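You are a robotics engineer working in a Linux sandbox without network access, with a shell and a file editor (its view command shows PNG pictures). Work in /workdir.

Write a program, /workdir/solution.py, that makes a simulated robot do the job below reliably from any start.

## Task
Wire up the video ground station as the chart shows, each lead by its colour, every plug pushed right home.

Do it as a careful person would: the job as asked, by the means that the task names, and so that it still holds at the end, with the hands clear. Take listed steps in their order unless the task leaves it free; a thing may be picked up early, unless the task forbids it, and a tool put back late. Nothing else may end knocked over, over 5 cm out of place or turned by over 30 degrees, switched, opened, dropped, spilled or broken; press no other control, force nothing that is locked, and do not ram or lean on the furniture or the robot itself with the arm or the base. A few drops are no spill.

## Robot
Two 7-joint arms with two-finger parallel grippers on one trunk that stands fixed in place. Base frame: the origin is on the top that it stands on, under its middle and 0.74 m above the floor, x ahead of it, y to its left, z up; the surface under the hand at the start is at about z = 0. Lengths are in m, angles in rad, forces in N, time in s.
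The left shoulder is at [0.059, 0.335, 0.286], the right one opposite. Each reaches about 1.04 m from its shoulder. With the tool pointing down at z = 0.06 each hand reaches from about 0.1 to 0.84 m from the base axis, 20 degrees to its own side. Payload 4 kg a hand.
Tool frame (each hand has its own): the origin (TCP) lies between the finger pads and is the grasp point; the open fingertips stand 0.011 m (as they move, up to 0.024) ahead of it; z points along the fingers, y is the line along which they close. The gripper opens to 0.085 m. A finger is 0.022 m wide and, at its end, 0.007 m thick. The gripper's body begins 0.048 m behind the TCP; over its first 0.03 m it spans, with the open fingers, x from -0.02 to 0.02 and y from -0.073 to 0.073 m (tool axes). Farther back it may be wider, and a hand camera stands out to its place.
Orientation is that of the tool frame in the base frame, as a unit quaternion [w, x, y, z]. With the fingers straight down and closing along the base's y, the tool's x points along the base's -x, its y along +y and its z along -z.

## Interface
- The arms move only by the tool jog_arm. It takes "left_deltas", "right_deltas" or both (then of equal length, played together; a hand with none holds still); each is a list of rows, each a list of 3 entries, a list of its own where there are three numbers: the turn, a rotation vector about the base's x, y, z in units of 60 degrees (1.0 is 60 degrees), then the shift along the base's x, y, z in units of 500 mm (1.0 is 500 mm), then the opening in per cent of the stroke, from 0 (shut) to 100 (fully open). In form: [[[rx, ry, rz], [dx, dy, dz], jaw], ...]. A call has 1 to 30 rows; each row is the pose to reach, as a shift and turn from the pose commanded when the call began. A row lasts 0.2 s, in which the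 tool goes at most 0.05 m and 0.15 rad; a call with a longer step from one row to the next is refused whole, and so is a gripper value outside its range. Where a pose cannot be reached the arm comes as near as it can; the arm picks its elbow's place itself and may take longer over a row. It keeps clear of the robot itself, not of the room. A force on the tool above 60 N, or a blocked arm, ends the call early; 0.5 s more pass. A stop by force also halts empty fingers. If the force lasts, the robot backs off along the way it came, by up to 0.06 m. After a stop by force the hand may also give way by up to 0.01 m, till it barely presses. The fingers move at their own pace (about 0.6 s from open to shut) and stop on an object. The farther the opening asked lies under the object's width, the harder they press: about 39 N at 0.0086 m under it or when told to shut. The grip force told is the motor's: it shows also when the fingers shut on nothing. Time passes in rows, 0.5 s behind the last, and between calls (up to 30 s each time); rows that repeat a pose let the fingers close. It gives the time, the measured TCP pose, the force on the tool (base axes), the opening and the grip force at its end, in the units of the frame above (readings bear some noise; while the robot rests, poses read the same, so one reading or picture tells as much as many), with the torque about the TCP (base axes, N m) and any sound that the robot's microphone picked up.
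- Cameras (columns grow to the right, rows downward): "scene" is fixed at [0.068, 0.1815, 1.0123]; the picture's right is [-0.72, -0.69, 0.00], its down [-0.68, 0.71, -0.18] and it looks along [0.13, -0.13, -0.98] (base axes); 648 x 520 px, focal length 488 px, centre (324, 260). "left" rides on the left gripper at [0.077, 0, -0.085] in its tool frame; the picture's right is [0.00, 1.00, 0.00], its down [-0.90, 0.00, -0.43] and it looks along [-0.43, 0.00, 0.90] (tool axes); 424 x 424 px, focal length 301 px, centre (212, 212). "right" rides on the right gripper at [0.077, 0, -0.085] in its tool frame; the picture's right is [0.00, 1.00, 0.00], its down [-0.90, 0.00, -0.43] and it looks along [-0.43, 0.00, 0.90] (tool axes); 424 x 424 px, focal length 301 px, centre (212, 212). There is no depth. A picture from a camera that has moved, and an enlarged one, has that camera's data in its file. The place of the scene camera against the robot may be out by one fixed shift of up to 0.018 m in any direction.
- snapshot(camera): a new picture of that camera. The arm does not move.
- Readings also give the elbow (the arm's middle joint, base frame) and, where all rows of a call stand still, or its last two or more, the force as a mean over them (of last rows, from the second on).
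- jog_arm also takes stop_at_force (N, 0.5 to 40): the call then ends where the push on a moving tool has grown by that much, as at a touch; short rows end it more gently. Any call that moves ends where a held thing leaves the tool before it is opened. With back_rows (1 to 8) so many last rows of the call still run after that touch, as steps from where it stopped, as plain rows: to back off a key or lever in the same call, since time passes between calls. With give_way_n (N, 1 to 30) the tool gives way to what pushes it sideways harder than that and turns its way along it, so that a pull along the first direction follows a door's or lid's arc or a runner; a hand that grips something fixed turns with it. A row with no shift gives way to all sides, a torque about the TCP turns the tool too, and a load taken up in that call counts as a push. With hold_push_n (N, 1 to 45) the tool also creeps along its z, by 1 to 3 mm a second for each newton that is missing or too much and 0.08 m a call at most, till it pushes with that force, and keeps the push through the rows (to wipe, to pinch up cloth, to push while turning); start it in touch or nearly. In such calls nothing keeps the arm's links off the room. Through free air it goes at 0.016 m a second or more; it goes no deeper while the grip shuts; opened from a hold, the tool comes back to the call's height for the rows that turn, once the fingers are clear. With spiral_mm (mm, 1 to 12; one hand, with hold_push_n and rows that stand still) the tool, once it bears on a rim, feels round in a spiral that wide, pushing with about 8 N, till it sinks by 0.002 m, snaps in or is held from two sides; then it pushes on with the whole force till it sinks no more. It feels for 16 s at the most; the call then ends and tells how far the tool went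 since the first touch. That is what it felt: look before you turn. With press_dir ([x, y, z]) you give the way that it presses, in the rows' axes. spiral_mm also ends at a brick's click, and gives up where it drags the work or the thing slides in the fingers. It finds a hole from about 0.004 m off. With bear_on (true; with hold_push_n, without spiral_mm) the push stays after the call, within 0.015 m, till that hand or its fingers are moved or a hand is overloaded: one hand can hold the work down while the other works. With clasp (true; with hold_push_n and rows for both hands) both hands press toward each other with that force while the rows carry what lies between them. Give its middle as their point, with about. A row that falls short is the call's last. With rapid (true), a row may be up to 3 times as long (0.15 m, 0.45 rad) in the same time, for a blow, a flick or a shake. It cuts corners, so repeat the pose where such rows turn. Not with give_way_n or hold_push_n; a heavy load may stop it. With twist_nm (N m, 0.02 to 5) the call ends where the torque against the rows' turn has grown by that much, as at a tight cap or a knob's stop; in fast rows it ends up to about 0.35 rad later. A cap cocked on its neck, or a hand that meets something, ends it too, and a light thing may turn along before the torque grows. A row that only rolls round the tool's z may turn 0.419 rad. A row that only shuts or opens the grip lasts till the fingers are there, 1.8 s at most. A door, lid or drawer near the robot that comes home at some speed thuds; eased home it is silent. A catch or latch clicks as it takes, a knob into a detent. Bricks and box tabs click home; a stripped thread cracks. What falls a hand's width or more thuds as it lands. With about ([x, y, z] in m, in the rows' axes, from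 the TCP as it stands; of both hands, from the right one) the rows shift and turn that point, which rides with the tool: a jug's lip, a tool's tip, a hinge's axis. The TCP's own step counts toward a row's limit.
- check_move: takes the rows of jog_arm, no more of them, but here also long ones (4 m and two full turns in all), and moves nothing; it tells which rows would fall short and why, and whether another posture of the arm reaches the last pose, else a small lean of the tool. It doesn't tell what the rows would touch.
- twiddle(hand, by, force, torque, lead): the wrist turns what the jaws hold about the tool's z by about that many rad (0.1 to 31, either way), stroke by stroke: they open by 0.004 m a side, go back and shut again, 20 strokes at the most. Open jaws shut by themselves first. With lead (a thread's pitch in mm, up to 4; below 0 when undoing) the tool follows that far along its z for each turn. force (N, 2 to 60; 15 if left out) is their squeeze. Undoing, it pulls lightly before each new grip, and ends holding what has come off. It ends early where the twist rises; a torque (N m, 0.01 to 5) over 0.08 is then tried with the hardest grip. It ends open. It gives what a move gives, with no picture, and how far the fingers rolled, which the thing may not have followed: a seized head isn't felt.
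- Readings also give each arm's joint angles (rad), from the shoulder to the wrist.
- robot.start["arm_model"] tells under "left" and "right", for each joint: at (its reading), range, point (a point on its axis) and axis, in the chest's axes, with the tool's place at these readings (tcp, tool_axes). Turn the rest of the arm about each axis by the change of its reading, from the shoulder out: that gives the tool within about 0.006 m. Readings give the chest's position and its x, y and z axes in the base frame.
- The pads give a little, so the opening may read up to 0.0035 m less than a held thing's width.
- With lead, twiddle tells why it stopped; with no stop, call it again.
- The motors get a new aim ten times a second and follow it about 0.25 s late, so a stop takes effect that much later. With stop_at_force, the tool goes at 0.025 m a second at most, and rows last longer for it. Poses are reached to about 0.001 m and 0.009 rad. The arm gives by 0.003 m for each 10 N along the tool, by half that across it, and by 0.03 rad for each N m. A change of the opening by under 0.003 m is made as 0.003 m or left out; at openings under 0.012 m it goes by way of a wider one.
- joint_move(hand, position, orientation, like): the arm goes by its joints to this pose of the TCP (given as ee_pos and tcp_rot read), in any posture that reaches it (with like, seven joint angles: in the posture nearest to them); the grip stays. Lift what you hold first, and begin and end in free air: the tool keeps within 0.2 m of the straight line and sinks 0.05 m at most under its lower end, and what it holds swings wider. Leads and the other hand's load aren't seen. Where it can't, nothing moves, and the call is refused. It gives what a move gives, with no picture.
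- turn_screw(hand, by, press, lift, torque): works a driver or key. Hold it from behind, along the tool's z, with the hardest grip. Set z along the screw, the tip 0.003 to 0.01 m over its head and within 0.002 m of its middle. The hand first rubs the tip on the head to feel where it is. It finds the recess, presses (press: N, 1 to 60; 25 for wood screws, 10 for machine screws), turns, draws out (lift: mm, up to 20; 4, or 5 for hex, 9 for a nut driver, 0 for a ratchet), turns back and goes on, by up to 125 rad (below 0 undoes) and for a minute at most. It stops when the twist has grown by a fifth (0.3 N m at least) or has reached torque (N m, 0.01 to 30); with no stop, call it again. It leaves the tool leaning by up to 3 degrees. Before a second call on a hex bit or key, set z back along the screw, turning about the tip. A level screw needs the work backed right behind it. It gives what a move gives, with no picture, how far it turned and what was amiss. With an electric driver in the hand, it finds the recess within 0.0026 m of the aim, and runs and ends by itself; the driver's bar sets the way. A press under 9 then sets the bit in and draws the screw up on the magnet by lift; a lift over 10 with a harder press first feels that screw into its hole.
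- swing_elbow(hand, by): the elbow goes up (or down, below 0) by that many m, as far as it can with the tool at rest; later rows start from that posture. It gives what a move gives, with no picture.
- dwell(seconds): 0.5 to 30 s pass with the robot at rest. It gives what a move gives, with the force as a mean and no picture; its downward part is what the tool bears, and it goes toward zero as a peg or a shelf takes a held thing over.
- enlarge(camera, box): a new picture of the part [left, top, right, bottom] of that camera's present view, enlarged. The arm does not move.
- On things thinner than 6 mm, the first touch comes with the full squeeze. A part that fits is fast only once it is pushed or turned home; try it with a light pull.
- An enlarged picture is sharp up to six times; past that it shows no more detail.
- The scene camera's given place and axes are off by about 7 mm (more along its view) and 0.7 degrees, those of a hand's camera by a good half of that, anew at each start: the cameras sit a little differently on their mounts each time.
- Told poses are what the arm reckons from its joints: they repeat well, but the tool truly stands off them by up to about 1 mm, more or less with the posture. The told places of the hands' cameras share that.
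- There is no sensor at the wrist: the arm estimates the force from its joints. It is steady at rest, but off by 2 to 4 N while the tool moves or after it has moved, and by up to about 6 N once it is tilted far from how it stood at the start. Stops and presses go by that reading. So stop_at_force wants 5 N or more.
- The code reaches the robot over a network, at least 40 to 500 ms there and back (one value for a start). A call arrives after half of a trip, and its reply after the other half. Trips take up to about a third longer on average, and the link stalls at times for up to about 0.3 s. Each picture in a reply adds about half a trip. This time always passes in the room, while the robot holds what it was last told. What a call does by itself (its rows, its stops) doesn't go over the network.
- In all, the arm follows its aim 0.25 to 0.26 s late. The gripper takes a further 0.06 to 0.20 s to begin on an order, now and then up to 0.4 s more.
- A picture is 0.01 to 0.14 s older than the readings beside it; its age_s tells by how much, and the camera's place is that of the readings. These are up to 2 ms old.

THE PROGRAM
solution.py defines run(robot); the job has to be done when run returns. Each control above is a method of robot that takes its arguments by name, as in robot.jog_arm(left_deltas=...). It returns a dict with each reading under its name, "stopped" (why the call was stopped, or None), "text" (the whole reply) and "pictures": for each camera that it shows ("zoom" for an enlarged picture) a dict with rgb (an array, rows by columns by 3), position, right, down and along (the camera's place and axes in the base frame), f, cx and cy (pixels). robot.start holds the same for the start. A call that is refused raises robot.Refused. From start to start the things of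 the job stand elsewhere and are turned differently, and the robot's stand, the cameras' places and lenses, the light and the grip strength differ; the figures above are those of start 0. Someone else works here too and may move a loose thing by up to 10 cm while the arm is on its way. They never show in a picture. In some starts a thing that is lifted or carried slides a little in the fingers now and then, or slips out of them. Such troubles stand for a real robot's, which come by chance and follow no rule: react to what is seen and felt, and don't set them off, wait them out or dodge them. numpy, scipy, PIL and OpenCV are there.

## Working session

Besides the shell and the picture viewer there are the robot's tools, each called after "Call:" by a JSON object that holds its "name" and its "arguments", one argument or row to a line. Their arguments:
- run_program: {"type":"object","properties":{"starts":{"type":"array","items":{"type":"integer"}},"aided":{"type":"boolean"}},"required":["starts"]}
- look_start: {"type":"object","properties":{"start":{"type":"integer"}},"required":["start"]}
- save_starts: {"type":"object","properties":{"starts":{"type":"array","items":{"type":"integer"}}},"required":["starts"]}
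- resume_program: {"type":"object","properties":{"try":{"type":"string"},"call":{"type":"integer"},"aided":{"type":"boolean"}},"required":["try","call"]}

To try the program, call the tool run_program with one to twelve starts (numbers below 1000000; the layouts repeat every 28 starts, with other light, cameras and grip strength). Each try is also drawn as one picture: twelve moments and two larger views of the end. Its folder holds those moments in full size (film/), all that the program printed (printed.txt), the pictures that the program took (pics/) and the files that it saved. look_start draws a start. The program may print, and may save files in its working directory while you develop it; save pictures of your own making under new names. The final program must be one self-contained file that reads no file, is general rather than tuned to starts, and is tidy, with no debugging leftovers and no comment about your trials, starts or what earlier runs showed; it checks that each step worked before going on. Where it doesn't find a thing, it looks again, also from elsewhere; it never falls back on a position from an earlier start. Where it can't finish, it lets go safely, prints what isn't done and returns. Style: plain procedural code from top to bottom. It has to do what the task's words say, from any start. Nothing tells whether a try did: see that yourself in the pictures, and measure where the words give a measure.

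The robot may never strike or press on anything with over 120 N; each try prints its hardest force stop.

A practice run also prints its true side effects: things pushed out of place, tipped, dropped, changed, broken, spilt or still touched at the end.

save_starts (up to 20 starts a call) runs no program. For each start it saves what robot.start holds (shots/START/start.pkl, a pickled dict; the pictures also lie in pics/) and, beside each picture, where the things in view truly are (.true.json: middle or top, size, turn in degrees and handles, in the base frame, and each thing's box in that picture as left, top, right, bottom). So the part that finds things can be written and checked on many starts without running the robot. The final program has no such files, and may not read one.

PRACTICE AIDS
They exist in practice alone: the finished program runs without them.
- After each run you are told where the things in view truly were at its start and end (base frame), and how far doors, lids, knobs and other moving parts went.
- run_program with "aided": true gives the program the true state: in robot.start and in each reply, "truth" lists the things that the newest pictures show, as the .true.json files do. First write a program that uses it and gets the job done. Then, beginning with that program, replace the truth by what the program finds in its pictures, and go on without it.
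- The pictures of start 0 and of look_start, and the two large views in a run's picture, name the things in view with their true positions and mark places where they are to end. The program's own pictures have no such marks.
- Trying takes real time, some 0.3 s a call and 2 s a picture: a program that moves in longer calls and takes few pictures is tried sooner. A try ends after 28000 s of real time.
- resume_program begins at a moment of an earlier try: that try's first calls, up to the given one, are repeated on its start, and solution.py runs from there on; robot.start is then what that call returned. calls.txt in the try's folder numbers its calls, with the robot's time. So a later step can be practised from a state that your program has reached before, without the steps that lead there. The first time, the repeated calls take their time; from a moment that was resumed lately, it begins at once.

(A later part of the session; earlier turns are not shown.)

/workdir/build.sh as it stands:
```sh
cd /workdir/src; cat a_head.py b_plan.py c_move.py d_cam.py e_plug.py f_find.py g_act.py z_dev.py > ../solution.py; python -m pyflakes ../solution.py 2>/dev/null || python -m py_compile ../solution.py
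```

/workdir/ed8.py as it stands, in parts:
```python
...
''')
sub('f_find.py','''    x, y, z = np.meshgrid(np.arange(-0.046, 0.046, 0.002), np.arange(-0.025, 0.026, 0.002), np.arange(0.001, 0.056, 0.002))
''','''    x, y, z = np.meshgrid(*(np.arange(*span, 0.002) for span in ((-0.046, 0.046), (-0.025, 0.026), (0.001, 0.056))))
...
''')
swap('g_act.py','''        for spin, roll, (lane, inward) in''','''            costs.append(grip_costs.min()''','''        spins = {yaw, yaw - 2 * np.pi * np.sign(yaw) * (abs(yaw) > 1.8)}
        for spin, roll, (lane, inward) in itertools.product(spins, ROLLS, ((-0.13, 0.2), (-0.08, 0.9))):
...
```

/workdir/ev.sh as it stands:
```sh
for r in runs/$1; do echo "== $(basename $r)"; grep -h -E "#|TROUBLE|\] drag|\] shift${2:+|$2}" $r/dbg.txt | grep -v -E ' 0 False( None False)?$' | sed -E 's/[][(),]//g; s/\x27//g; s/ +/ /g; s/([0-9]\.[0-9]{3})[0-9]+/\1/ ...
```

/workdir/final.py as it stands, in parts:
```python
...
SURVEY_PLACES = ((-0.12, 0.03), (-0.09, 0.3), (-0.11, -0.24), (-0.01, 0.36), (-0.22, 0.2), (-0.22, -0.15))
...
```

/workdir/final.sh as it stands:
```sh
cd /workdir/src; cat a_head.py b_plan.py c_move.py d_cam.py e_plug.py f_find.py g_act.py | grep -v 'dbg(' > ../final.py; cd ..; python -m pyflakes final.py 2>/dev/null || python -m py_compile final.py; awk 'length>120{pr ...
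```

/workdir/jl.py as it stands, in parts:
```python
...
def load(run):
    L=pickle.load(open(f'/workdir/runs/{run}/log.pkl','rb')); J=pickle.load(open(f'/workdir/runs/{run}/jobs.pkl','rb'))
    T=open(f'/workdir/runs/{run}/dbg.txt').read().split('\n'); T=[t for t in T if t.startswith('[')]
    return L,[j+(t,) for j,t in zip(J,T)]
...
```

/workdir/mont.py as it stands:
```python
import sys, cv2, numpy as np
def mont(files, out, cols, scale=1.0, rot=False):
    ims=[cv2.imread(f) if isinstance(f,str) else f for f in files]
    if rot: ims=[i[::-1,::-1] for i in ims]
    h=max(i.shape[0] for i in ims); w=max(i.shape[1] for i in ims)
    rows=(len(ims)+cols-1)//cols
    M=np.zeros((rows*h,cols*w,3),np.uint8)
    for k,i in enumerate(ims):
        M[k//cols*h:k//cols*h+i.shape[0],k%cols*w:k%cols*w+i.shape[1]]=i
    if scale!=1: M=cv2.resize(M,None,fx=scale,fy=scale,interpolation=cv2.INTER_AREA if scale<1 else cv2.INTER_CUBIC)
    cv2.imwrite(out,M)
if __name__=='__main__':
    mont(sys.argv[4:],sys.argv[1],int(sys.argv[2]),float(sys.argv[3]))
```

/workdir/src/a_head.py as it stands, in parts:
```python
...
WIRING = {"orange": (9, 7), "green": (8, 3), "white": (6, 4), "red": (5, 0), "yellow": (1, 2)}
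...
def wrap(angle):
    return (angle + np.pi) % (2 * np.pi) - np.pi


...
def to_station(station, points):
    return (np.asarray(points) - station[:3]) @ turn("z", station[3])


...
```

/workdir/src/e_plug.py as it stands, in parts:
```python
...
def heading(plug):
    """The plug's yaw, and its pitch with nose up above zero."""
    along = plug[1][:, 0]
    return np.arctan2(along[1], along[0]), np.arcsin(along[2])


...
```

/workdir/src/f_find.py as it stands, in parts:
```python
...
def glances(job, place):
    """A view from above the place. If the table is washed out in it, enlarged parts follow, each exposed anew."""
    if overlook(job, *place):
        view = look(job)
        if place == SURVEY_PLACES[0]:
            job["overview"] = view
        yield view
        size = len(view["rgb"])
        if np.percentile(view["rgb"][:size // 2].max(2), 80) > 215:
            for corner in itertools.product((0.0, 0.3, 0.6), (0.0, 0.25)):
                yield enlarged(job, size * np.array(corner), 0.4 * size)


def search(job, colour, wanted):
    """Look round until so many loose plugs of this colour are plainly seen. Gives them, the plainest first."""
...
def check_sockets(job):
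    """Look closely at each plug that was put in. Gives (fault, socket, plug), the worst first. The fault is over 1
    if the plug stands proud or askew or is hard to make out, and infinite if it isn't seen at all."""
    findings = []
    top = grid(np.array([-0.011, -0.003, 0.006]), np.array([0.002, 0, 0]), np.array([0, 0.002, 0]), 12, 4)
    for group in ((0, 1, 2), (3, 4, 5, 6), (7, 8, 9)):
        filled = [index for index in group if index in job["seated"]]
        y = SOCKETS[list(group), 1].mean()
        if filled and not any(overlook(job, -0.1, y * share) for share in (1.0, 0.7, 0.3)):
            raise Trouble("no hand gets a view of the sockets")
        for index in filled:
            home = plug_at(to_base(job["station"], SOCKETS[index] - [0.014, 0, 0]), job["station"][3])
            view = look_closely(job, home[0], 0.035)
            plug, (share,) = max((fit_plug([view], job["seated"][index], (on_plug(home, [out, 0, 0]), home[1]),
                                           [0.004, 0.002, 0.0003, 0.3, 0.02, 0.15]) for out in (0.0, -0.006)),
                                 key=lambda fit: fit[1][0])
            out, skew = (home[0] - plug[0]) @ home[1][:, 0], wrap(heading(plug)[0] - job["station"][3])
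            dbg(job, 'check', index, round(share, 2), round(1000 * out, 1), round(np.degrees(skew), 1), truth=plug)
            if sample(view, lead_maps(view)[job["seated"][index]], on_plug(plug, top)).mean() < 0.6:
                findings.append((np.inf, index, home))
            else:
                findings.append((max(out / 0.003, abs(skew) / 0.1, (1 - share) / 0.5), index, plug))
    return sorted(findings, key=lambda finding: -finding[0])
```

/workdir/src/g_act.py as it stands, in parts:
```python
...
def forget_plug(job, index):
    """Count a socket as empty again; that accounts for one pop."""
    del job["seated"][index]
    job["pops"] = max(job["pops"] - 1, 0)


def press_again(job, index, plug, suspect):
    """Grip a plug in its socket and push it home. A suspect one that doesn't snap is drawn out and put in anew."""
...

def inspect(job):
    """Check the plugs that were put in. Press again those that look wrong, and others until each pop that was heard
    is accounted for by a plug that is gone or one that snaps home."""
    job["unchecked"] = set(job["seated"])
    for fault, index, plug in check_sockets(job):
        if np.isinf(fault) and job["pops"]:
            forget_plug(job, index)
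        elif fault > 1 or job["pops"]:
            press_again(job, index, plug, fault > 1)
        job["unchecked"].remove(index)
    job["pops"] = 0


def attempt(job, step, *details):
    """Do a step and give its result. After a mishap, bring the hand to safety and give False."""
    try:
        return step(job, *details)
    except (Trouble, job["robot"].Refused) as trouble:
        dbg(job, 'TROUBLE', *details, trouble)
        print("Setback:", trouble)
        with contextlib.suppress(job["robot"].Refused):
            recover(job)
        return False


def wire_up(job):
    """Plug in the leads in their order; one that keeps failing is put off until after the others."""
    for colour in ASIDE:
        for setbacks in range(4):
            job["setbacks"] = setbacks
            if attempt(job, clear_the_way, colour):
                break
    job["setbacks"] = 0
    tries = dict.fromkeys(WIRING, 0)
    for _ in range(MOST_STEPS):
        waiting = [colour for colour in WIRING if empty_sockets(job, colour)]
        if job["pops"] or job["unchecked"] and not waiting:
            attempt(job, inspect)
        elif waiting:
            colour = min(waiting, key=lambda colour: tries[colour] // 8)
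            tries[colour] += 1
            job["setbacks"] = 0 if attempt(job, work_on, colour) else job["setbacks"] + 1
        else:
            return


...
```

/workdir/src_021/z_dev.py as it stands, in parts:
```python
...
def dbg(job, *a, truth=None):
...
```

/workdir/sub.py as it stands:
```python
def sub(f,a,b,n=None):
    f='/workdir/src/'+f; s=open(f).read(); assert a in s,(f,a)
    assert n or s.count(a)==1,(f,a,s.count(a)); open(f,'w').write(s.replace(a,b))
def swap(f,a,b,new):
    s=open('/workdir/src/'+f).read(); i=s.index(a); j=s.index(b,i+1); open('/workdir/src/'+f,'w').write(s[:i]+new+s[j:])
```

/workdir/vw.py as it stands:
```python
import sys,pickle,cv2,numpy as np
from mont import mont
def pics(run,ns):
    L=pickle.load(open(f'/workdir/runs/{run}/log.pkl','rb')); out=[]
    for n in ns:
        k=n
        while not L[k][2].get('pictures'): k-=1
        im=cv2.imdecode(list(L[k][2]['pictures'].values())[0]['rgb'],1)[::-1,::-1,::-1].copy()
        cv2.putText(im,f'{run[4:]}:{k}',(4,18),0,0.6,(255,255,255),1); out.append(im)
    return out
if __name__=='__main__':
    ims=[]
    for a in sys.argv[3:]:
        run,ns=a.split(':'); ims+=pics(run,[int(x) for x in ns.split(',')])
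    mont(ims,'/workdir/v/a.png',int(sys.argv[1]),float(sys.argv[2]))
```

```bash
cd /workdir && bash ev.sh '025_*' 'push .* None' 110; grep -h check runs/025_start420/dbg.txt | cut -c1-60; n=$(grep -E '\] check [012] ' runs/025_start420/dbg.txt | sed -E 's/^\[([0-9]+)\].*/\1/' | paste -sd,); s=$(grep -E '\] (search yellow|line_up)' runs/025_start420/dbg.txt | tail -2 | sed -E 's/^\[([0-9]+)\].*/\1/' | paste -sd,); python vw.py 5 0.7 025_start420:$s,$n
```

```text
== 025_start401
40 shift yellow 3 288 left 0.3 0.0 0.001 0.0 -0.126 -0.289
70 shift red 3 228 left 0.0 0.0 0.001 0.0 -0.239 -0.164
288 shift red 4 304 left 0.3 0.0 0.001 3.141 -0.231 -0.275
== 025_start402
51 shift red 3 288 left 0.0 0.0 0.001 0.0 -0.221 -0.146
235 shift white 4 304 False
241 drag white 4 656 right -0.032 0.353 0.254 0.35 -0.138 0.216 0.221
== 025_start404
55 shift red 3 288 left 0.3 0.0 0.001 0.0 -0.24 -0.148
95 shift red 3 288 left 0.3 0.0 0.001 0.0 -0.21 -0.221
184 push 27.7 None -1.7 1.2 1.2 0.012
238 shift white 4 384 left -0.3 0.0 0.001 0.0 -0.139 0.26 
459 T yellow the fingers met something on the way down
== 025_start407
43 shift red 3 240 left 0.0 0.0 0.001 0.0 -0.224 -0.2 
== 025_start410
45 shift red 3 240 left 0.3 0.0 0.001 0.0 -0.213 -0.155
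264 drag red 4 444 right -0.195 0.091 2.501 0. -0.219 0.221 -0.008
== 025_start411
46 shift red 3 288 left 0.3 0.0 0.001 0.0 -0.21 -0.132
69 shift red 3 180 left -0.3 -0.01 0.001 0.0 -0.236 -0.203
362 shift yellow 4 128 left -0.3 0.01 0.001 3.141 -0.155 -0.253
== 025_start412
41 shift yellow 3 288 left 0.0 0.0 0.001 0.0 -0.119 -0.29 
72 shift red 3 228 left 0.0 0.0 0.001 0.0 -0.233 -0.167
== 025_start415
41 shift red 3 288 left 0.0 0.0 0.001 0.0 -0.224 -0.2 
== 025_start418
43 shift yellow 3 288 left 0.3 0.0 0.001 0.0 -0.114 -0.257
77 shift red 3 216 left 0.3 0.0 0.001 0.0 -0.21 -0.224
223 shift white 4 64 False
228 shift white 4 304 False
235 drag white 4 624 right -0.109 0.315 -0.563 -0.35 -0.163 0.118 0.702
352 drag red 4 510 right -0.19 0.041 2.837 0. -0.245 0.141 -0.128
394 shift red 4 352 right 0.0 0.0 0.001 0.0 -0.191 0.138
427 push 22.2 None -24.6 -11.2 3.4 0.012
488 shift yellow 4 64 right -0.3 0.01 0.001 0.0 -0.114 0.153
== 025_start420
42 shift red 3 288 left 0.0 0.0 0.001 0.0 -0.218 -0.182
264 drag red 4 504 right -0.171 0.116 0.087 0. -0.096 0.234 -0.067
== 025_start423
44 shift red 3 288 left 0.0 0.0 0.001 0.0 -0.224 -0.164
== 025_start429
42 shift red 3 228 left 0.0 0.0 0.001 0.0 -0.23 -0.2 
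324 T red no hand can get at the red lead
357 drag red 4 576 right -0.123 0.149 -1.478 0. -0.253 0.103 0.172
421 shift yellow 4 384 left 0.6 0.0 0.001 0.0 -0.101 -0.275
481 shift yellow 4 64 left -0.3 0.01 0.001 0.0 -0.105 0.148
[364] check 0 0.95 0.7 -0.3
[365] check 1 0.85 1.5 0.5
[366] check 2 0.88 -0.6 0.8
[368] check 3 0.98 0.4 0.0
[369] check 4 0.95 0.4 0.1
[370] check 5 0.97 0.4 -0.0
[371] check 6 0.79 0.2 0.3
[373] check 7 0.99 0.1 0.1
[374] check 8 0.99 -0.0 -0.1
[375] check 9 0.99 -0.1 -0.2
```

View /workdir/v/a.png

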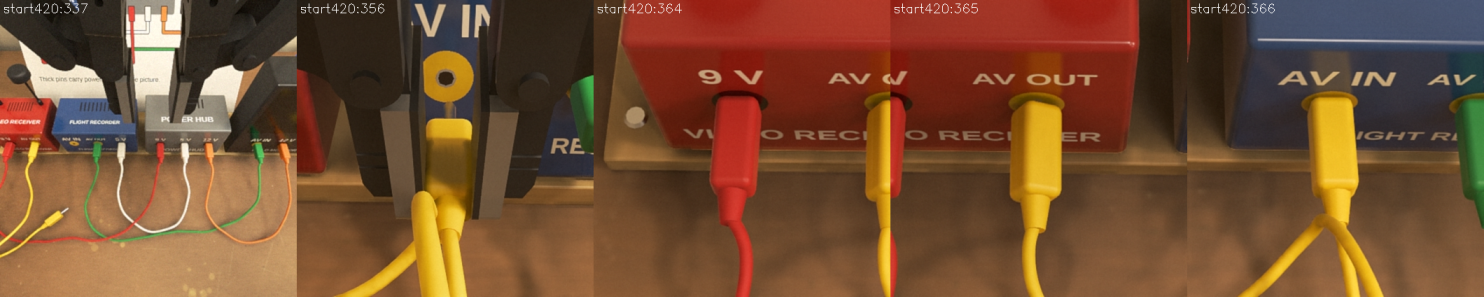

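```bash
cd /workdir && grep -E 'push|eased|opened' runs/025_start420/dbg.txt | tail -6 | cut -c1-120; python - <<'E'
import pickle
for run,name,ys,ns in (('021_start308','white power plug',(-0.03,),range(395,660)),('021_start308','yellow video plug',(0.168,0.238),range(330,660)),('024_start317','green video plug',(-0.11,),range(1,290))):
    L=pickle.load(open(f'/workdir/runs/{run}/log.pkl','rb'))
    for y in ys:
        last=None; print(run,name,y,end=': ')
        for k in ns:
            if k<len(L) and L[k][2].get('pictures'):
                for t in L[k][2].get('truth') or []:
                    if t['name']==name and abs(t['centre'][1]-y)<0.006 and t['centre'][2]>0.04 and t['centre'][0]>0.36:
                        if t['centre'][0]!=last: print((k,t['centre'][0]),end=' '); last=t['centre'][0]
        print()
E
cat runs/0{18,20,25}_*/dbg.txt | grep '\] check' | awk '{printf "%d\n", $5*2+0.5+100}' | sort -n | uniq -c | awk '{printf "%.1f:%d ", ($2-100)/2,$1}'; grep -E 'pulled|ROUND|push' runs/021_start308/dbg.txt | tail -18 | cut -c1-80
```

```text
[331] push 15.7 snap [ 0.4 -2.  -0.2] 0.012
[332] eased [-0.2    0.2   -0.3    2.616 11.137 -1.672] [-3.9 -4.9  3.4]
[333] opened [-0.2    0.1   -0.3    2.616 11.137 -1.672] [ 1.2 -2.7  0.3]
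[358] push 18.4 snap [-24.5  -4.5   5.2] 0.012
[359] eased [-0.1    0.2   -0.1   -0.814  3.969 -7.969] [-3.2  0.2 -0.2]
[360] opened [ 0.6    0.6   -0.2   -2.185  0.009 -1.797] [-1.2  0.7 -1.2]
021_start308 white power plug -0.03: (402, 0.376) 
021_start308 yellow video plug 0.168: (402, 0.378) 
021_start308 yellow video plug 0.238: (339, 0.378) 
024_start317 green video plug -0.11: (2, 0.378) (46, 0.377) 
-2.0:1 -1.5:4 -1.0:15 -0.5:31 0.0:126 0.5:141 1.0:30 1.5:2 [396] push 13.0 snap [-18.3  -2.6   2. ] 0.0121
[422] pulled 6 0.006 0
[433] pulled 2 0.006 0
[433] ROUND {9: 'orange', 7: 'orange', 8: 'green', 3: 'green', 4: 'white', 5: 'r
[444] pulled 3 0.035 1
[528] push 18.0 snap [-29.   -5.2   7.1] 0.0121
[549] ROUND {9: 'orange', 7: 'orange', 8: 'green', 4: 'white', 5: 'red', 0: 'red
[571] push 15.1 None [-18.9  -3.4   7.2] 0.0123
[581] push 15.7 None [-1.9  0.8  1.2] 0.0121
[592] push 15.3 None [-20.6  -3.2   8.9] 0.0123
[603] push 15.2 None [-19.8  -6.4   6.8] 0.0123
[614] push 15.0 None [-28.1  -1.3  10.8] 0.0121
[627] push 16.9 None [-21.5   9.    4. ] 0.0121
[637] push 15.7 None [-24.5   3.4   5.1] 0.0121
[647] push 15.5 None [-1.2 -0.6 -0.4] 0.0121
[659] push 15.9 None [-21.6   7.    3.3] 0.0121
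[670] push 16.0 None [-1.  -1.7 -0.3] 0.0121
[687] ROUND {2: 'yellow', 6: 'white', 1: 'yellow', 0: 'red', 5: 'red', 9: 'orang
```

```bash
cd /workdir && cat runs/0{18,20,25}_*/dbg.txt | grep '\] check' | awk '$4<0.76 || $5>1.1 || $6>2 || $6<-2' | cut -c1-50; cat > ed9.py <<'E'
from sub import *
sub('f_find.py','(1 - share) / 0.5), index, plug))','(0.85 - share) / 0.35), index, plug))')
sub('f_find.py','''The fault is over 1
    if the plug stands proud or askew or is hard to make out, and infinite if it isn't seen at all."""''','''The fault grows
    as a plug stands proud or askew or is hard to make out: 1 is plainly wrong, infinity that it isn't seen at all."""''')
sub('g_act.py','elif fault > 1 or job["pops"]:','elif fault > 0.4 or job["pops"]:')
E
python ed9.py; python mkres.py 025_start420 362 'job["seated"][2]="yellow"; job["unchecked"]={1}; survey(job,SURVEY_PLACES[0]); wire_up(job); check_sockets(job)'
```

```text
[354] check 6 0.75 -0.4 0.1
[377] check 6 0.7 0.4 -0.1
[393] check 6 0.75 0.5 0.1
[397] check 9 0.83 1.6 0.0
[367] check 6 0.73 0.6 0.3
[431] check 0 0.75 0.8 0.3
[438] check 6 0.74 0.3 0.0
[472] check 0 0.71 -0.8 -0.1
[445] check 6 0.75 0.4 0.1
[400] check 3 0.96 1.2 0.2
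[402] check 5 0.98 1.2 -0.2
[407] check 9 0.85 1.2 -0.1
[365] check 1 0.85 1.5 0.5
[527] check 6 0.72 0.6 0.2
[531] check 9 0.85 1.2 0.3
```

Call:
{"name": "resume_program", "arguments": {
  "try": "025_start420",
  "call": 362,
  "aided": true
}}

```text
start 420: the program ran to its end; ended at 763 s after 37 calls; force stops 0; side effects: none; picture: runs/026_start420/film.png
truly, at the start (base frame, m): white power lead middle [0.249, 0.396, 0.003]; white power plug middle [0.339, 0.367, 0.006], turned -123.0 degrees; white power plug middle [0.312, 0.325, 0.006], turned -123.0 degrees; green video lead middle [0.114, 0.078, 0.003]; green video plug middle [0.201, 0.173, 0.006], turned -54.0 degrees; green video plug middle [0.225, 0.121, 0.006], turned -52.0 degrees; orange power lead middle [0.203, -0.017, 0.004]; orange power plug middle [0.306, -0.006, 0.006], turned -95.0 degrees; orange power plug middle [0.298, -0.056, 0.006], turned -101.0 degrees; red power lead middle [0.194, -0.149, 0.002]; red power plug middle [0.316, -0.139, 0.006], turned -94.0 degrees; red power plug middle [0.307, -0.188, 0.006], turned -100.0 degrees; yellow video lead middle [0.262, -0.251, 0.003]; yellow video plug middle [0.358, -0.24, 0.006], turned -99.0 degrees; yellow video plug middle [0.35, -0.29, 0.006], turned -99.0 degrees; wiring chart middle [0.586, 0.06, 0.133], turned -90.0 degrees
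truly, at the end (base frame, m): white power lead middle [0.291, 0.024, 0.023]; white power plug middle [0.376, 0.082, 0.048], turned -90.0 degrees; white power plug middle [0.376, -0.03, 0.048], turned -90.0 degrees; green video lead middle [0.273, 0.001, 0.018]; green video plug middle [0.379, 0.125, 0.048], turned -90.0 degrees; green video plug middle [0.378, -0.16, 0.048], turned -90.0 degrees; orange power lead middle [0.281, -0.135, 0.022]; orange power plug middle [0.376, -0.073, 0.048], turned -90.0 degrees; orange power plug middle [0.376, -0.205, 0.048], turned -90.0 degrees; red power lead middle [0.27, 0.168, 0.018]; red power plug middle [0.376, 0.282, 0.048], turned -90.0 degrees; red power plug middle [0.376, 0.013, 0.048], turned -90.0 degrees; yellow video lead middle [0.324, 0.18, 0.052]; yellow video plug middle [0.379, 0.168, 0.048], turned 67.0 degrees; yellow video plug middle [0.377, 0.238, 0.048], turned -89.0 degrees
{9: 'orange', 7: 'orange', 8: 'green', 3: 'green', 6: 'white', 4: 'white', 5: 'red', 0: 'red', 1: 'yellow', 2: 'yellow'} set() 0
real time 49 calls 37 troubles 0
```

```bash
cd /workdir && cut -c1-110 runs/026_start420/dbg.txt | grep -E 'check [012] |push|shut'; python - <<'E'
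import pickle,cv2,numpy as np
L=pickle.load(open('/workdir/runs/026_start420/log.pkl','rb'))
for k in (4,5,6):
    for t in L[k][2].get('truth') or []:
        if 'yellow' in t['name']: print(k,t)
E
ls runs/026_start420/pics | head -20
```

```text
[11] check 0 0.95 -0.2 -0.3 ERR [1.1 0.5 0. ] yaw -0.4 pitch -0.2 (tilt 89)
[12] check 1 1.0 0.9 0.5 ERR [ 1.5  0.1 -0.1] yaw -0.6 pitch -0.1 (tilt 90)
[13] check 2 0.87 -1.4 -0.8 ERR [ 1.7 -0.3 -0. ] yaw -157.9 pitch 0.2 (tilt 90)
[24] check 0 0.95 0.0 -0.3 ERR [1.  0.4 0. ] yaw -0.4 pitch -0.1 (tilt 89)
[25] check 1 1.0 1.1 0.5 ERR [ 1.3  0.1 -0.1] yaw -0.6 pitch -0.3 (tilt 90)
[26] check 2 0.82 -0.7 -1.0 ERR [ 1.  -0.3 -0. ] yaw -158.0 pitch 0.2 (tilt 90)
4 {'name': 'yellow video lead', 'centre': [0.324, 0.18, 0.052], 'corners': [[0.281, 0.157, 0.054], [0.355, 0.168, 0.048], [0.354, 0.237, 0.048], [0.33, 0.234, 0.044]], 'top_z': 0.084}
4 {'name': 'yellow video plug', 'centre': [0.379, 0.168, 0.048], 'size': [0.012, 0.012, 0.051], 'yaw': 67.0, 'tilt': 90, 'foot_top_z': [0.042, 0.054]}
4 {'name': 'yellow video plug', 'centre': [0.377, 0.238, 0.048], 'size': [0.012, 0.012, 0.051], 'yaw': -89.0, 'tilt': 90, 'foot_top_z': [0.04, 0.056]}
5 {'name': 'yellow video lead', 'centre': [0.324, 0.18, 0.052], 'corners': [[0.281, 0.157, 0.054], [0.355, 0.168, 0.048], [0.354, 0.237, 0.048], [0.33, 0.234, 0.044]], 'top_z': 0.084}
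5 {'name': 'yellow video plug', 'centre': [0.379, 0.168, 0.048], 'size': [0.012, 0.012, 0.051], 'yaw': 67.0, 'tilt': 90, 'foot_top_z': [0.042, 0.054]}
5 {'name': 'yellow video plug', 'centre': [0.377, 0.238, 0.048], 'size': [0.012, 0.012, 0.051], 'yaw': -89.0, 'tilt': 90, 'foot_top_z': [0.04, 0.056]}
6 {'name': 'yellow video lead', 'centre': [0.324, 0.18, 0.052], 'corners': [[0.281, 0.157, 0.054], [0.355, 0.168, 0.048], [0.354, 0.237, 0.048], [0.33, 0.234, 0.044]], 'top_z': 0.084}
6 {'name': 'yellow video plug', 'centre': [0.379, 0.168, 0.048], 'size': [0.012, 0.012, 0.051], 'yaw': 67.0, 'tilt': 90, 'foot_top_z': [0.042, 0.054]}
6 {'name': 'yellow video plug', 'centre': [0.377, 0.238, 0.048], 'size': [0.012, 0.012, 0.051], 'yaw': -89.0, 'tilt': 90, 'foot_top_z': [0.04, 0.056]}
414_left.json
414_left.png
415_right.json
415_right.png
422_left.json
422_left.png
424_zoom.json
424_zoom.png
425_zoom.json
425_zoom.png
426_zoom.json
426_zoom.png
428_zoom.json
428_zoom.png
429_zoom.json
429_zoom.png
430_zoom.json
430_zoom.png
431_zoom.json
431_zoom.png
```

```bash
cd /workdir && python mkres.py 025_start420 362 'job["seated"][2]="yellow"; survey(job,SURVEY_PLACES[0]); f=[x for x in check_sockets(job) if x[1]==1][0]; attempt(job,press_again,1,f[2],False); check_sockets(job); overlook(job,-0.1,0.2); look_closely(job,to_base(job["station"],[-0.06,0.2,0.04]),0.09)'
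```

```text
(no output)
```

Call:
{"name": "resume_program", "arguments": {
  "try": "025_start420",
  "call": 362,
  "aided": true
}}

```text
start 420: the program ran to its end; ended at 792 s after 53 calls; force stops 0; side effects: none; picture: runs/027_start420/film.png
truly, at the start (base frame, m): white power lead middle [0.249, 0.396, 0.003]; white power plug middle [0.339, 0.367, 0.006], turned -123.0 degrees; white power plug middle [0.312, 0.325, 0.006], turned -123.0 degrees; green video lead middle [0.114, 0.078, 0.003]; green video plug middle [0.201, 0.173, 0.006], turned -54.0 degrees; green video plug middle [0.225, 0.121, 0.006], turned -52.0 degrees; orange power lead middle [0.203, -0.017, 0.004]; orange power plug middle [0.306, -0.006, 0.006], turned -95.0 degrees; orange power plug middle [0.298, -0.056, 0.006], turned -101.0 degrees; red power lead middle [0.194, -0.149, 0.002]; red power plug middle [0.316, -0.139, 0.006], turned -94.0 degrees; red power plug middle [0.307, -0.188, 0.006], turned -100.0 degrees; yellow video lead middle [0.262, -0.251, 0.003]; yellow video plug middle [0.358, -0.24, 0.006], turned -99.0 degrees; yellow video plug middle [0.35, -0.29, 0.006], turned -99.0 degrees; wiring chart middle [0.586, 0.06, 0.133], turned -90.0 degrees
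truly, at the end (base frame, m): white power lead middle [0.291, 0.024, 0.023]; white power plug middle [0.376, 0.082, 0.048], turned -90.0 degrees; white power plug middle [0.376, -0.03, 0.048], turned -90.0 degrees; green video lead middle [0.273, 0.001, 0.018]; green video plug middle [0.379, 0.125, 0.048], turned -90.0 degrees; green video plug middle [0.378, -0.16, 0.048], turned -90.0 degrees; orange power lead middle [0.281, -0.135, 0.022]; orange power plug middle [0.376, -0.073, 0.048], turned -90.0 degrees; orange power plug middle [0.376, -0.205, 0.048], turned -90.0 degrees; red power lead middle [0.27, 0.168, 0.018]; red power plug middle [0.376, 0.282, 0.048], turned -90.0 degrees; red power plug middle [0.376, 0.013, 0.048], turned -90.0 degrees; yellow video lead middle [0.324, 0.18, 0.052]; yellow video plug middle [0.379, 0.168, 0.048], turned 70.0 degrees; yellow video plug middle [0.378, 0.238, 0.048], turned -90.0 degrees
{9: 'orange', 7: 'orange', 8: 'green', 3: 'green', 6: 'white', 4: 'white', 5: 'red', 0: 'red', 2: 'yellow', 1: 'yellow'} set() 0
real time 74 calls 53 troubles 0
```

```bash
cd /workdir && cut -c1-110 runs/027_start420/dbg.txt | grep -E 'check [012] |push|shut'; python vw.py 3 1 027_start420:12,40,52;  cat runs/0{18,20,25}_*/dbg.txt | grep '\] check' | awk '{n[$3]++; s[$3]+=$5; q[$3]+=$5*$5} END{for(i=0;i<10;i++) printf "%d: %.2f+-%.2f\n", i, s[i]/n[i], sqrt(q[i]/n[i]-(s[i]/n[i])^2)}'; for r in runs/0{18,20,25}_*; do grep '\] check' $r/dbg.txt | tail -10 | awk '{printf "%5.1f", $5} END{print ""}'; done
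```

```text
[11] check 0 0.94 -0.1 -0.3 ERR [1.1 0.3 0. ] yaw -0.4 pitch -0.2 (tilt 89)
[12] check 1 0.98 1.1 0.5 ERR [ 1.3 -0.   0. ] yaw -0.6 pitch -0.1 (tilt 90)
[13] check 2 0.88 -1.1 -0.8 ERR [ 1.4 -0.5 -0.1] yaw -157.9 pitch 0.2 (tilt 90)
[30] shut 0.012 [-0.566 -0.662  0.118 -6.691 -3.266 -5.495] [ 0.  -1.9  1.6]
[31] push 16.2 None [-0.1 -1.2  1.3] 0.012
[38] check 0 0.95 -0.2 -0.3 ERR [1.1 0.2 0. ] yaw -0.4 pitch -0.1 (tilt 89)
[39] check 1 0.89 -1.0 -0.3 ERR [ 2.4  0.5 -0.1] yaw -0.4 pitch -0.0 (tilt 91)
[40] check 2 0.88 -1.1 -0.7 ERR [ 1.4 -0.3 -0. ] yaw -160.8 pitch 0.1 (tilt 90)
0: 0.37+-0.45
1: -0.31+-0.89
2: -0.07+-0.51
3: 0.33+-0.33
4: 0.24+-0.31
5: 0.35+-0.32
6: 0.24+-0.35
7: 0.26+-0.33
8: 0.15+-0.37
9: 0.23+-0.50
  0.4  0.3 -0.2 -0.3 -0.2 -0.2 -0.4  0.1  0.1 -0.1
  0.4  0.4  0.4  0.4  0.1  0.4  0.3  0.3  0.1  0.1

  0.6 -1.0  0.4  0.6  0.7  0.5  0.4  0.3  0.2  0.2
  0.9  1.1  0.3  0.6  0.6  0.7  0.5  0.9  1.0  1.6
  0.2 -1.4 -0.1  0.3 -0.2 -0.1 -0.4 -0.3 -0.6 -0.5
  0.0  0.1 -0.4  0.1  0.2  0.1 -0.1  0.2 -0.6 -0.4
  0.4 -1.3  0.2  0.9  0.5  0.7  0.5  0.6  0.3  1.0
  0.5  0.4  0.6  0.5  0.4  0.6  0.6  0.7  0.8  0.7
  0.3 -1.2  0.3  0.2  0.2  0.4  0.2  0.0  0.2 -0.2
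  0.3 -1.4  0.1  0.2  0.1  0.4  0.6  0.2  0.1  0.3
  0.6  0.3 -0.7  0.5  0.3  0.5  0.6  0.2  0.3  0.2
  0.8  0.6  0.8  0.4  0.3  0.3  0.3 -0.1 -0.4 -0.3
  0.6 -0.4  0.8  0.1  0.4  0.2  0.2 -0.3 -0.0 -0.2
  0.6  0.9  0.0  0.5  0.8  0.8  0.4  0.2  0.1  1.0
  0.5  0.6  0.5  0.1  0.0  0.2 -0.1  0.0 -0.0 -0.0
  0.3 -1.2 -0.8  0.2  0.2  0.4  0.4 -0.2 -0.2 -0.2
  0.6  0.7  0.2  0.3  0.3  0.3  0.2  0.0 -0.1  0.4
 -0.6 -1.9 -0.4  0.3  0.2  0.1  0.1  0.6  0.1  0.3
  0.1  0.1 -0.2  0.1  0.1  0.2  0.2 -0.0 -0.2  0.0
  0.4 -1.1 -0.7  0.4  0.1  0.2  0.1  0.5  0.1  0.1
 -1.2 -1.1 -0.9 -0.6 -0.7 -0.5 -0.7 -0.2 -0.4 -0.6
  0.7 -0.9 -0.5  0.8  0.4  0.6  0.5 -0.1 -0.2 -0.1
 -0.8 -0.2  0.0  0.0 -0.1  0.1 -0.1  0.2  0.1 -0.1
  0.0 -1.2 -0.3  0.2  0.1  0.3  0.1  0.6  0.5  0.3
  0.8 -0.9 -0.7  0.5  0.5  0.6  1.0  0.4  0.2  0.1
  0.8  0.7  0.4 -0.0  0.0  0.1 -0.1  0.0  0.0 -0.1
  0.5  0.6  1.0  0.4  0.3  0.3  0.3  0.6  0.3  0.2
  0.3 -1.4 -0.1  0.1 -0.1  0.0 -0.2  0.1  0.0 -0.0
  0.3 -1.2 -0.8  0.5  0.4  0.4  0.4  0.7  0.5  0.3
  1.1 -0.7 -0.2  1.2  0.9  1.2  0.8  0.9  0.8  1.2
  0.5  0.4 -0.1  0.4  0.3  0.6  0.3  0.4  0.7  0.4
  0.5 -0.4 -0.7  0.4  0.3  0.7  0.5  0.5  0.3  0.3
  0.7  1.5 -0.6  0.4  0.4  0.4  0.2  0.1 -0.0 -0.1
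  0.3  0.2 -0.3  0.1  0.0  0.1  0.1  0.4  0.4  0.9
  0.7 -1.0  0.4  0.9  0.6  0.7  0.6  0.7  0.7  1.2
```

View /workdir/v/a.png

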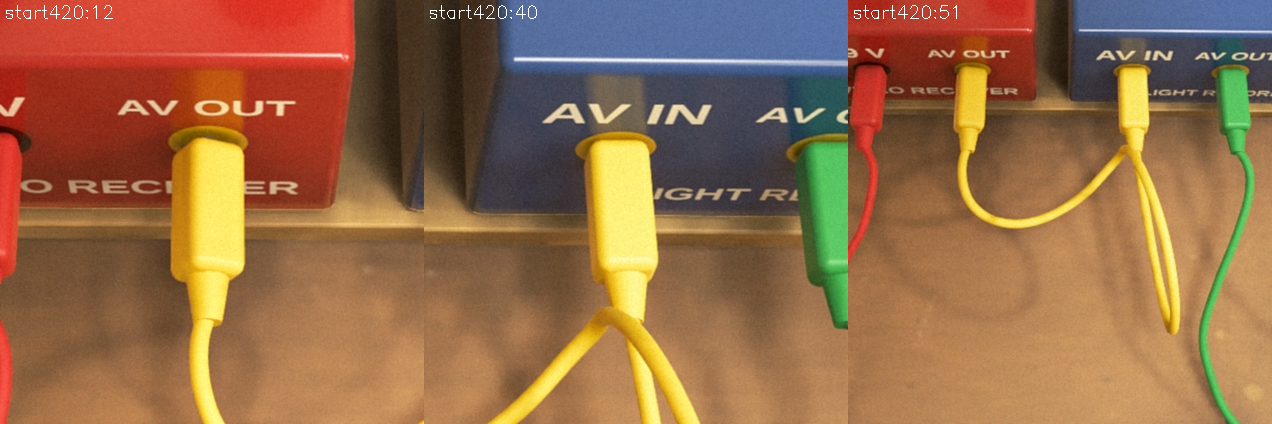

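```bash
cd /workdir && cat > ed10.py <<'E'
from sub import *
sub('f_find.py','    findings = []\n','    findings, gaps = [], []\n')
sub('f_find.py','''            out, skew = (home[0] - plug[0]) @ home[1][:, 0], wrap(heading(plug)[0] - job["station"][3])
''','''            gaps.append((home[0] - plug[0]) @ home[1][:, 0])
            skew = wrap(heading(plug)[0] - job["station"][3])
''')
sub('f_find.py','round(1000 * out, 1)','round(1000 * gaps[-1], 1)')
sub('f_find.py','''max(out / 0.003, abs(skew) / 0.1, (0.85 - share) / 0.35), index, plug))
''','''max(abs(skew) / 0.1, (0.85 - share) / 0.35), index, plug))
    usual = np.clip(np.median(gaps or [0.0]), -0.001, 0.001)
    findings = [(max(fault, (gap - usual) / 0.002), index, plug) for gap, (fault, index, plug) in zip(gaps, findings)]
''')
swap('g_act.py','def inspect(job):','def attempt(','''def inspect(job, tolerance):
    """Check the plugs that were put in. Press again those whose fault is over the tolerance, and others until each
    pop that was heard is accounted for by a plug that is gone or one that snaps home."""
    job["unchecked"] = set(job["seated"])
    for fault, index, plug in check_sockets(job):
        if np.isinf(fault) and job["pops"]:
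            forget_plug(job, index)
        elif fault > tolerance or job["pops"]:
            press_again(job, index, plug, fault > 1 and job["pops"] > 0)
        else:
            job["unchecked"].remove(index)
    job["pops"] = 0


''')
sub('g_act.py','''    tries = dict.fromkeys(WIRING, 0)
''','''    tries, inspections = dict.fromkeys(WIRING, 0), 0
''')
sub('g_act.py','''        if job["pops"] or job["unchecked"] and not waiting:
            attempt(job, inspect)
        elif waiting:
''','''        if job["pops"] or job["unchecked"] and not waiting and inspections < 5:
            inspections += 1
            attempt(job, inspect, min(0.4 * inspections, 1))
        elif waiting:
            inspections = 0
''')
E
python ed10.py; bash final.sh; sed -n '/^def check_sockets/,/^# ---/p' src/f_find.py; python mkres.py 025_start420 362 'job["seated"][2]="yellow"; job["unchecked"]={1}; survey(job,SURVEY_PLACES[0])'
```

```text
1379 final.py
def check_sockets(job):
    """Look closely at each plug that was put in. Gives (fault, socket, plug), the worst first. The fault grows
    as a plug stands proud or askew or is hard to make out: 1 is plainly wrong, infinity that it isn't seen at all."""
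    findings, gaps = [], []
    top = grid(np.array([-0.011, -0.003, 0.006]), np.array([0.002, 0, 0]), np.array([0, 0.002, 0]), 12, 4)
    for group in ((0, 1, 2), (3, 4, 5, 6), (7, 8, 9)):
        filled = [index for index in group if index in job["seated"]]
        y = SOCKETS[list(group), 1].mean()
        if filled and not any(overlook(job, -0.1, y * share) for share in (1.0, 0.7, 0.3)):
            raise Trouble("no hand gets a view of the sockets")
        for index in filled:
            home = plug_at(to_base(job["station"], SOCKETS[index] - [0.014, 0, 0]), job["station"][3])
            view = look_closely(job, home[0], 0.035)
            plug, (share,) = max((fit_plug([view], job["seated"][index], (on_plug(home, [out, 0, 0]), home[1]),
                                           [0.004, 0.002, 0.0003, 0.3, 0.02, 0.15]) for out in (0.0, -0.006)),
                                 key=lambda fit: fit[1][0])
            gaps.append((home[0] - plug[0]) @ home[1][:, 0])
            skew = wrap(heading(plug)[0] - job["station"][3])
            dbg(job, 'check', index, round(share, 2), round(1000 * gaps[-1], 1), round(np.degrees(skew), 1), truth=plug)
            if sample(view, lead_maps(view)[job["seated"][index]], on_plug(plug, top)).mean() < 0.6:
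                findings.append((np.inf, index, home))
            else:
                findings.append((max(abs(skew) / 0.1, (0.85 - share) / 0.35), index, plug))
    usual = np.clip(np.median(gaps or [0.0]), -0.001, 0.001)
    findings = [(max(fault, (gap - usual) / 0.002), index, plug) for gap, (fault, index, plug) in zip(gaps, findings)]
    return sorted(findings, key=lambda finding: -finding[0])
```

Call:
{"name": "resume_program", "arguments": {
  "try": "025_start420",
  "call": 362
}}

```text
start 420: the program ran to its end; ended at 787 s after 50 calls; force stops 0; side effects: none; picture: runs/028_start420/film.png
truly, at the start (base frame, m): white power lead middle [0.249, 0.396, 0.003]; white power plug middle [0.339, 0.367, 0.006], turned -123.0 degrees; white power plug middle [0.312, 0.325, 0.006], turned -123.0 degrees; green video lead middle [0.114, 0.078, 0.003]; green video plug middle [0.201, 0.173, 0.006], turned -54.0 degrees; green video plug middle [0.225, 0.121, 0.006], turned -52.0 degrees; orange power lead middle [0.203, -0.017, 0.004]; orange power plug middle [0.306, -0.006, 0.006], turned -95.0 degrees; orange power plug middle [0.298, -0.056, 0.006], turned -101.0 degrees; red power lead middle [0.194, -0.149, 0.002]; red power plug middle [0.316, -0.139, 0.006], turned -94.0 degrees; red power plug middle [0.307, -0.188, 0.006], turned -100.0 degrees; yellow video lead middle [0.262, -0.251, 0.003]; yellow video plug middle [0.358, -0.24, 0.006], turned -99.0 degrees; yellow video plug middle [0.35, -0.29, 0.006], turned -99.0 degrees; wiring chart middle [0.586, 0.06, 0.133], turned -90.0 degrees
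truly, at the end (base frame, m): white power lead middle [0.291, 0.024, 0.023]; white power plug middle [0.376, 0.082, 0.048], turned -90.0 degrees; white power plug middle [0.376, -0.03, 0.048], turned -90.0 degrees; green video lead middle [0.273, 0.001, 0.018]; green video plug middle [0.379, 0.125, 0.048], turned -90.0 degrees; green video plug middle [0.378, -0.16, 0.048], turned -90.0 degrees; orange power lead middle [0.281, -0.135, 0.022]; orange power plug middle [0.376, -0.073, 0.048], turned -90.0 degrees; orange power plug middle [0.376, -0.205, 0.048], turned -90.0 degrees; red power lead middle [0.27, 0.168, 0.018]; red power plug middle [0.376, 0.282, 0.048], turned -90.0 degrees; red power plug middle [0.376, 0.013, 0.048], turned -90.0 degrees; yellow video lead middle [0.324, 0.18, 0.052]; yellow video plug middle [0.379, 0.168, 0.048], turned 72.0 degrees; yellow video plug middle [0.378, 0.238, 0.048], turned -90.0 degrees
{9: 'orange', 7: 'orange', 8: 'green', 3: 'green', 6: 'white', 4: 'white', 5: 'red', 0: 'red', 2: 'yellow', 1: 'yellow'} set() 0
real time 71 calls 50 troubles 0
```

```bash
cd /workdir && cat > land.py <<'E'
import sys,pickle,glob,re,numpy as np
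exec(open('/workdir/src/a_head.py').read())
for pat in sys.argv[1:]:
    R={}
    for d in sorted(glob.glob('/workdir/runs/'+pat)):
        J=pickle.load(open(d+'/jobs.pkl','rb')); T=[t for t in open(d+'/dbg.txt').read().split('\n') if t.startswith('[')]
        for k,(j,t) in enumerate(zip(J,T)):
            if j[1]=='plug_in' and ' 600 (' in t:
                col=t.split()[2]; land=np.array(re.search(r'\) \[([^]]*)\] ',t).group(1).split(),float)
                nxt=[(jj,tt) for jj,tt in zip(J[k+1:],T[k+1:]) if jj[1]=='measure'][0]
                act=[jj[1] for jj,tt in zip(J[k+1:],T[k+1:]) if jj[1] in('plug_in','shift','drag','TROUBLE') and ' False None' not in tt and not tt.endswith('False') or jj[1]=='plug_in' and tt.endswith('None False') and "('" in tt][0]
                p=nxt[0][4]
                if p is None: R.setdefault(col,[]).append('none'); continue
                e=(to_station(j[2]['station'],p[0])-land)*1000; yaw=np.degrees(np.arctan2(p[1][1,0],p[1][0,0]))
                R.setdefault(col,[]).append('%d,%d,%d%s'%(e[0],e[1],yaw,'' if act=='plug_in' else '*'))
    print(pat)
    for c in R: print(' ',c,' '.join(R[c]))
E
python land.py '018_*' '020_*' '025_*'
```

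```text
018_*
  white 5,-5,35 7,-7,33 7,-2,37 9,-8,32 3,-9,35 7,2,36 6,-4,34 0,2,28 0,2,41 4,-5,34 10,-12,56
  red -16,-124,-96 20,-18,53 23,-22,38 25,-6,51 29,-20,49 21,18,47 16,-6,54 -43,-16,60 22,-31,52 -35,-123,-11 5,2,48
  yellow -12,12,-37 -5,8,-100 3,2,-32 8,12,-16 -8,17,-57 15,0,-31 -8,15,-55 11,20,-82 -5,13,-60 3,1,-32 -86,-460,-31* -3,11,-55
  green 11,-9,-18*
020_*
  white 2,0,38 3,5,35 4,0,35 12,-4,31 6,1,36 3,1,37 2,-12,36 5,-15,33 6,6,24 0,1,41 1,0,34 9,5,35
  red 12,15,79 10,-145,-81 28,-9,52 21,-10,50 -52,-167,-75 -3,-8,48 10,-271,31* 28,-134,-38* 10,-3,49 15,-15,39 21,-28,54 -41,-67,32 -25,-168,-79*
  yellow 6,18,-28 14,15,-36 -8,-22,-102 -6,20,-48 9,18,-18 -11,8,-50 13,15,-123 -6,5,-69 4,2,-33 -15,-463,-74* 1,18,-90 -7,19,-50 -9,10,-56
025_*
  white 6,0,37 12,5,32 2,2,38 15,-4,20 5,0,39 4,3,35 7,-2,23 7,2,34 4,2,38 3,0,35 3,3,38 7,-2,34
  red 15,-23,45 -57,-114,-113 10,-12,51 -4,-89,-15 -40,-179,-62* 18,-24,48 14,-21,47 25,-12,51 -22,-191,-37* 9,-111,-37* 22,-23,43 1,-116,128*
  yellow 3,24,-85 -6,-8,-26 -2,22,-44 -7,24,-50 12,-2,-34 3,30,-93 0,22,-95 8,-4,-31 -9,17,-18* -8,15,-49 10,15,-83 -12,24,-21*
```

```bash
cd /workdir && python - <<'E'
from sub import *
sub('f_find.py','if place == SURVEY_PLACES[0]:','if place == SURVEY_PLACES[0] or "overview" not in job:')
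E
bash final.sh && cp final.py solution.py && grep -n -i -E 'dbg|truth|pickle|open\(|trial|start [0-9]|earlier' solution.py; sed -n '/^def plug_in/,/^def set_down/p;/^# -* the job/,$p' solution.py
```

```text
1379 final.py
def plug_in(job, colour, plug, cables, index):
    """Take the plug to the socket and push it home. False if no hand can do that from where the plug lies."""
    paths, costs, grips = plugging_paths(job, plug, cables, index)
    hoist = crosses_leads(job, colour, plug, index)
    if hoist:
        low = plan(job, paths, costs)
        if low is None:
            return False
        landing, side = landing_place(job, colour, index)
        paths, costs = hoisting_paths(job, colour, plug, paths[low[0]], landing, side)
        grips = [grips[low[0]]] * len(paths)
    choice = begin_path(job, paths, costs)
    if choice is None:
        return False
    path, roll = paths[choice], paths[choice][-1][5]
    hold = take(job, colour, plug, grips[choice], path)
    way = path[3:-4] + [holding(job, hold, SOCKETS[index] + [-0.044, 0, 0], roll)]
    if hoist:
        carry(job, *way[:4], stop_at_force=11)
        pause(job, 7)
    carry(job, *way[4 * hoist:])
    push_home(job, colour, hold, index, roll)
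    job["unchecked"].add(index)
    let_go(job, path)
    return True


def forget_plug(job, index):
    """Count a socket as empty again; that accounts for one pop."""
    del job["seated"][index]
    job["pops"] = max(job["pops"] - 1, 0)


def press_again(job, index, plug, suspect):
    """Grip a plug in its socket and push it home. A suspect one that doesn't snap is drawn out and put in anew."""
    colour = job["seated"].pop(index)
    flat = plug_at([0, 0, 0.006], 0.0)
    centre = SOCKETS[index] + [min(to_station(job["station"], plug[0])[0], -0.014), 0, 0]
    holds, paths, costs = [], [], []
    for tilt, roll in itertools.product((0.2, 0.42), ROLLS):
        holds.append(hold_of(flat, grip_pose(flat, tilt, -0.004, 0.0012)))
        grip = holding(job, holds[-1], centre, roll)
        top = raised(job, backed(grip, 0.04), 0.8)
        paths.append([top, backed(grip, 0.04), grip, backed(grip, 0.04), top])
        costs.append(tilt + abs(roll) + 3 * abs(np.sin(roll) - plug[1][2, 1]))
    choice = begin_path(job, paths, costs)
    job["seated"][index] = colour
    if choice is None:
        raise Trouble("no hand gets at the socket " + SOCKET_NAMES[index])
    path, hold, roll = paths[choice], holds[choice], paths[choice][2][5]
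    job["retreat"] = path[3:]
    travel(job, path[1])
    close_on(job, path[2])
    if reading(job, "width") < 0.010:
        forget_plug(job, index)
        raise Trouble("the plug has left its socket")
    if push(job, holding(job, hold, SOCKETS[index] + [0.002, 0, 0], roll)):
        job["pops"] = max(job["pops"] - 1, 0)
    elif suspect:
        job["lead"], job["retreat"] = colour, []
        move(job, holding(job, hold, SOCKETS[index] + [-0.044, 0, 0], roll), step=0.004)
        forget_plug(job, index)
        push_home(job, colour, hold, index, roll)
    let_go(job, path)
    job["retreat"] = []


def set_down(job, path):
# ---------------------------------------------------------------- the job

def clear_the_way(job, colour):
    """Lay one end of this lead aside, if both lie where the loops of other leads will cover them.
    Tells whether an end was seen to lie clear."""
    loops, wish = ASIDE[colour]
    found = search(job, colour, 2)[:2]
    if not all(under_loop(to_station(job["station"], plug[0]), loops) for plug in found):
        return True
    for rough in sorted(found, key=lambda plug: np.linalg.norm(to_station(job["station"], plug[0]) - wish)):
        places = handy_places(job, colour, rough, np.array(wish), 0.075, loops)
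        plug, cables = measure(job, colour, rough)
        if plug and shift_plug(job, colour, plug, cables, places):
            break
    return False


def work_on(job, colour):
    """Plug in one end of this lead, or else bring an end to where it can be taken. Tells whether one went in."""
    sockets, loops = empty_sockets(job, colour), finished_leads(job)
    found = search(job, colour, len(sockets))
    places = [to_station(job["station"], plug[0]) for plug in found[:len(sockets)]]
    order = np.argsort([under_loop(place, loops) + abs(place[1] - SOCKETS[sockets[0], 1]) for place in places])
    by_cable = job["setbacks"] % 4 == 3
    ends = []
    for rough in [found[k] for k in order] + found[len(sockets):4]:
        if ends and job["setbacks"] < 4 and under_loop(to_station(job["station"], rough[0]), loops, 0.0):
            continue  # lifting the end that lies within a loop could hook that lead
        plug, cables = measure(job, colour, rough)
        if plug and all(np.linalg.norm(plug[0] - other[0]) > 0.01 for other, _ in ends):
            ends.append((plug, cables))
            if not by_cable and any(plug_in(job, colour, plug, cables, index) for index in sockets):
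                return True
        if len(ends) == len(sockets):
            break
    ends = ends or [(rough, None) for rough in found[:1]]
    targets = []
    for plug, cables in ends:
        near = to_station(job["station"], on_plug(plug, [-0.04, 0, 0]))
        targets.append(handy_places(job, colour, plug, near, 0.25, loops if len(sockets) == 2 else ()))
        targets[-1].append(np.array([-0.13, 0.5 * SOCKETS[sockets[0], 1], 0]))
        if not by_cable and cables is not None and shift_plug(job, colour, plug, cables, targets[-1]):
            return False
    for (plug, _), places in zip(ends, targets):
        if drag_plug(job, colour, plug, places):
            return False
    raise Trouble("no hand can get at the " + colour + " lead")


def inspect(job, tolerance):
    """Check the plugs that were put in. Press again those whose fault is over the tolerance, and others until each
    pop that was heard is accounted for by a plug that is gone or one that snaps home."""
    job["unchecked"] = set(job["seated"])
    for fault, index, plug in check_sockets(job):
        if np.isinf(fault) and job["pops"]:
            forget_plug(job, index)
        elif fault > tolerance or job["pops"]:
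            press_again(job, index, plug, fault > 1 and job["pops"] > 0)
        else:
            job["unchecked"].remove(index)
    job["pops"] = 0


def attempt(job, step, *details):
    """Do a step and give its result. After a mishap, bring the hand to safety and give False."""
    try:
        return step(job, *details)
    except (Trouble, job["robot"].Refused) as trouble:
        print("Setback:", trouble)
        with contextlib.suppress(job["robot"].Refused):
            recover(job)
        return False


def wire_up(job):
    """Plug in the leads in their order; one that keeps failing is put off until after the others."""
    for colour in ASIDE:
        for setbacks in range(4):
            job["setbacks"] = setbacks
            if attempt(job, clear_the_way, colour):
                break
    job["setbacks"] = 0
    tries, inspections = dict.fromkeys(WIRING, 0), 0
    for _ in range(MOST_STEPS):
        waiting = [colour for colour in WIRING if empty_sockets(job, colour)]
        if job["pops"] or job["unchecked"] and not waiting and inspections < 5:
            inspections += 1
            attempt(job, inspect, min(0.4 * inspections, 1))
        elif waiting:
            inspections = 0
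            colour = min(waiting, key=lambda colour: tries[colour] // 8)
            tries[colour] += 1
            job["setbacks"] = 0 if attempt(job, work_on, colour) else job["setbacks"] + 1
        else:
            return


def run(robot):
    job = new_job(robot)
    if attempt(job, set_up) or attempt(job, set_up):
        wire_up(job)
    attempt(job, park)
    for colour, sockets in WIRING.items():
        for index in sockets:
            if index not in job["seated"]:
                print("Not done: the", colour, "lead is not in the socket", SOCKET_NAMES[index])
            elif index in job["unchecked"]:
                print("Not sure: the", colour, "plug may not be right home in the socket", SOCKET_NAMES[index])
```

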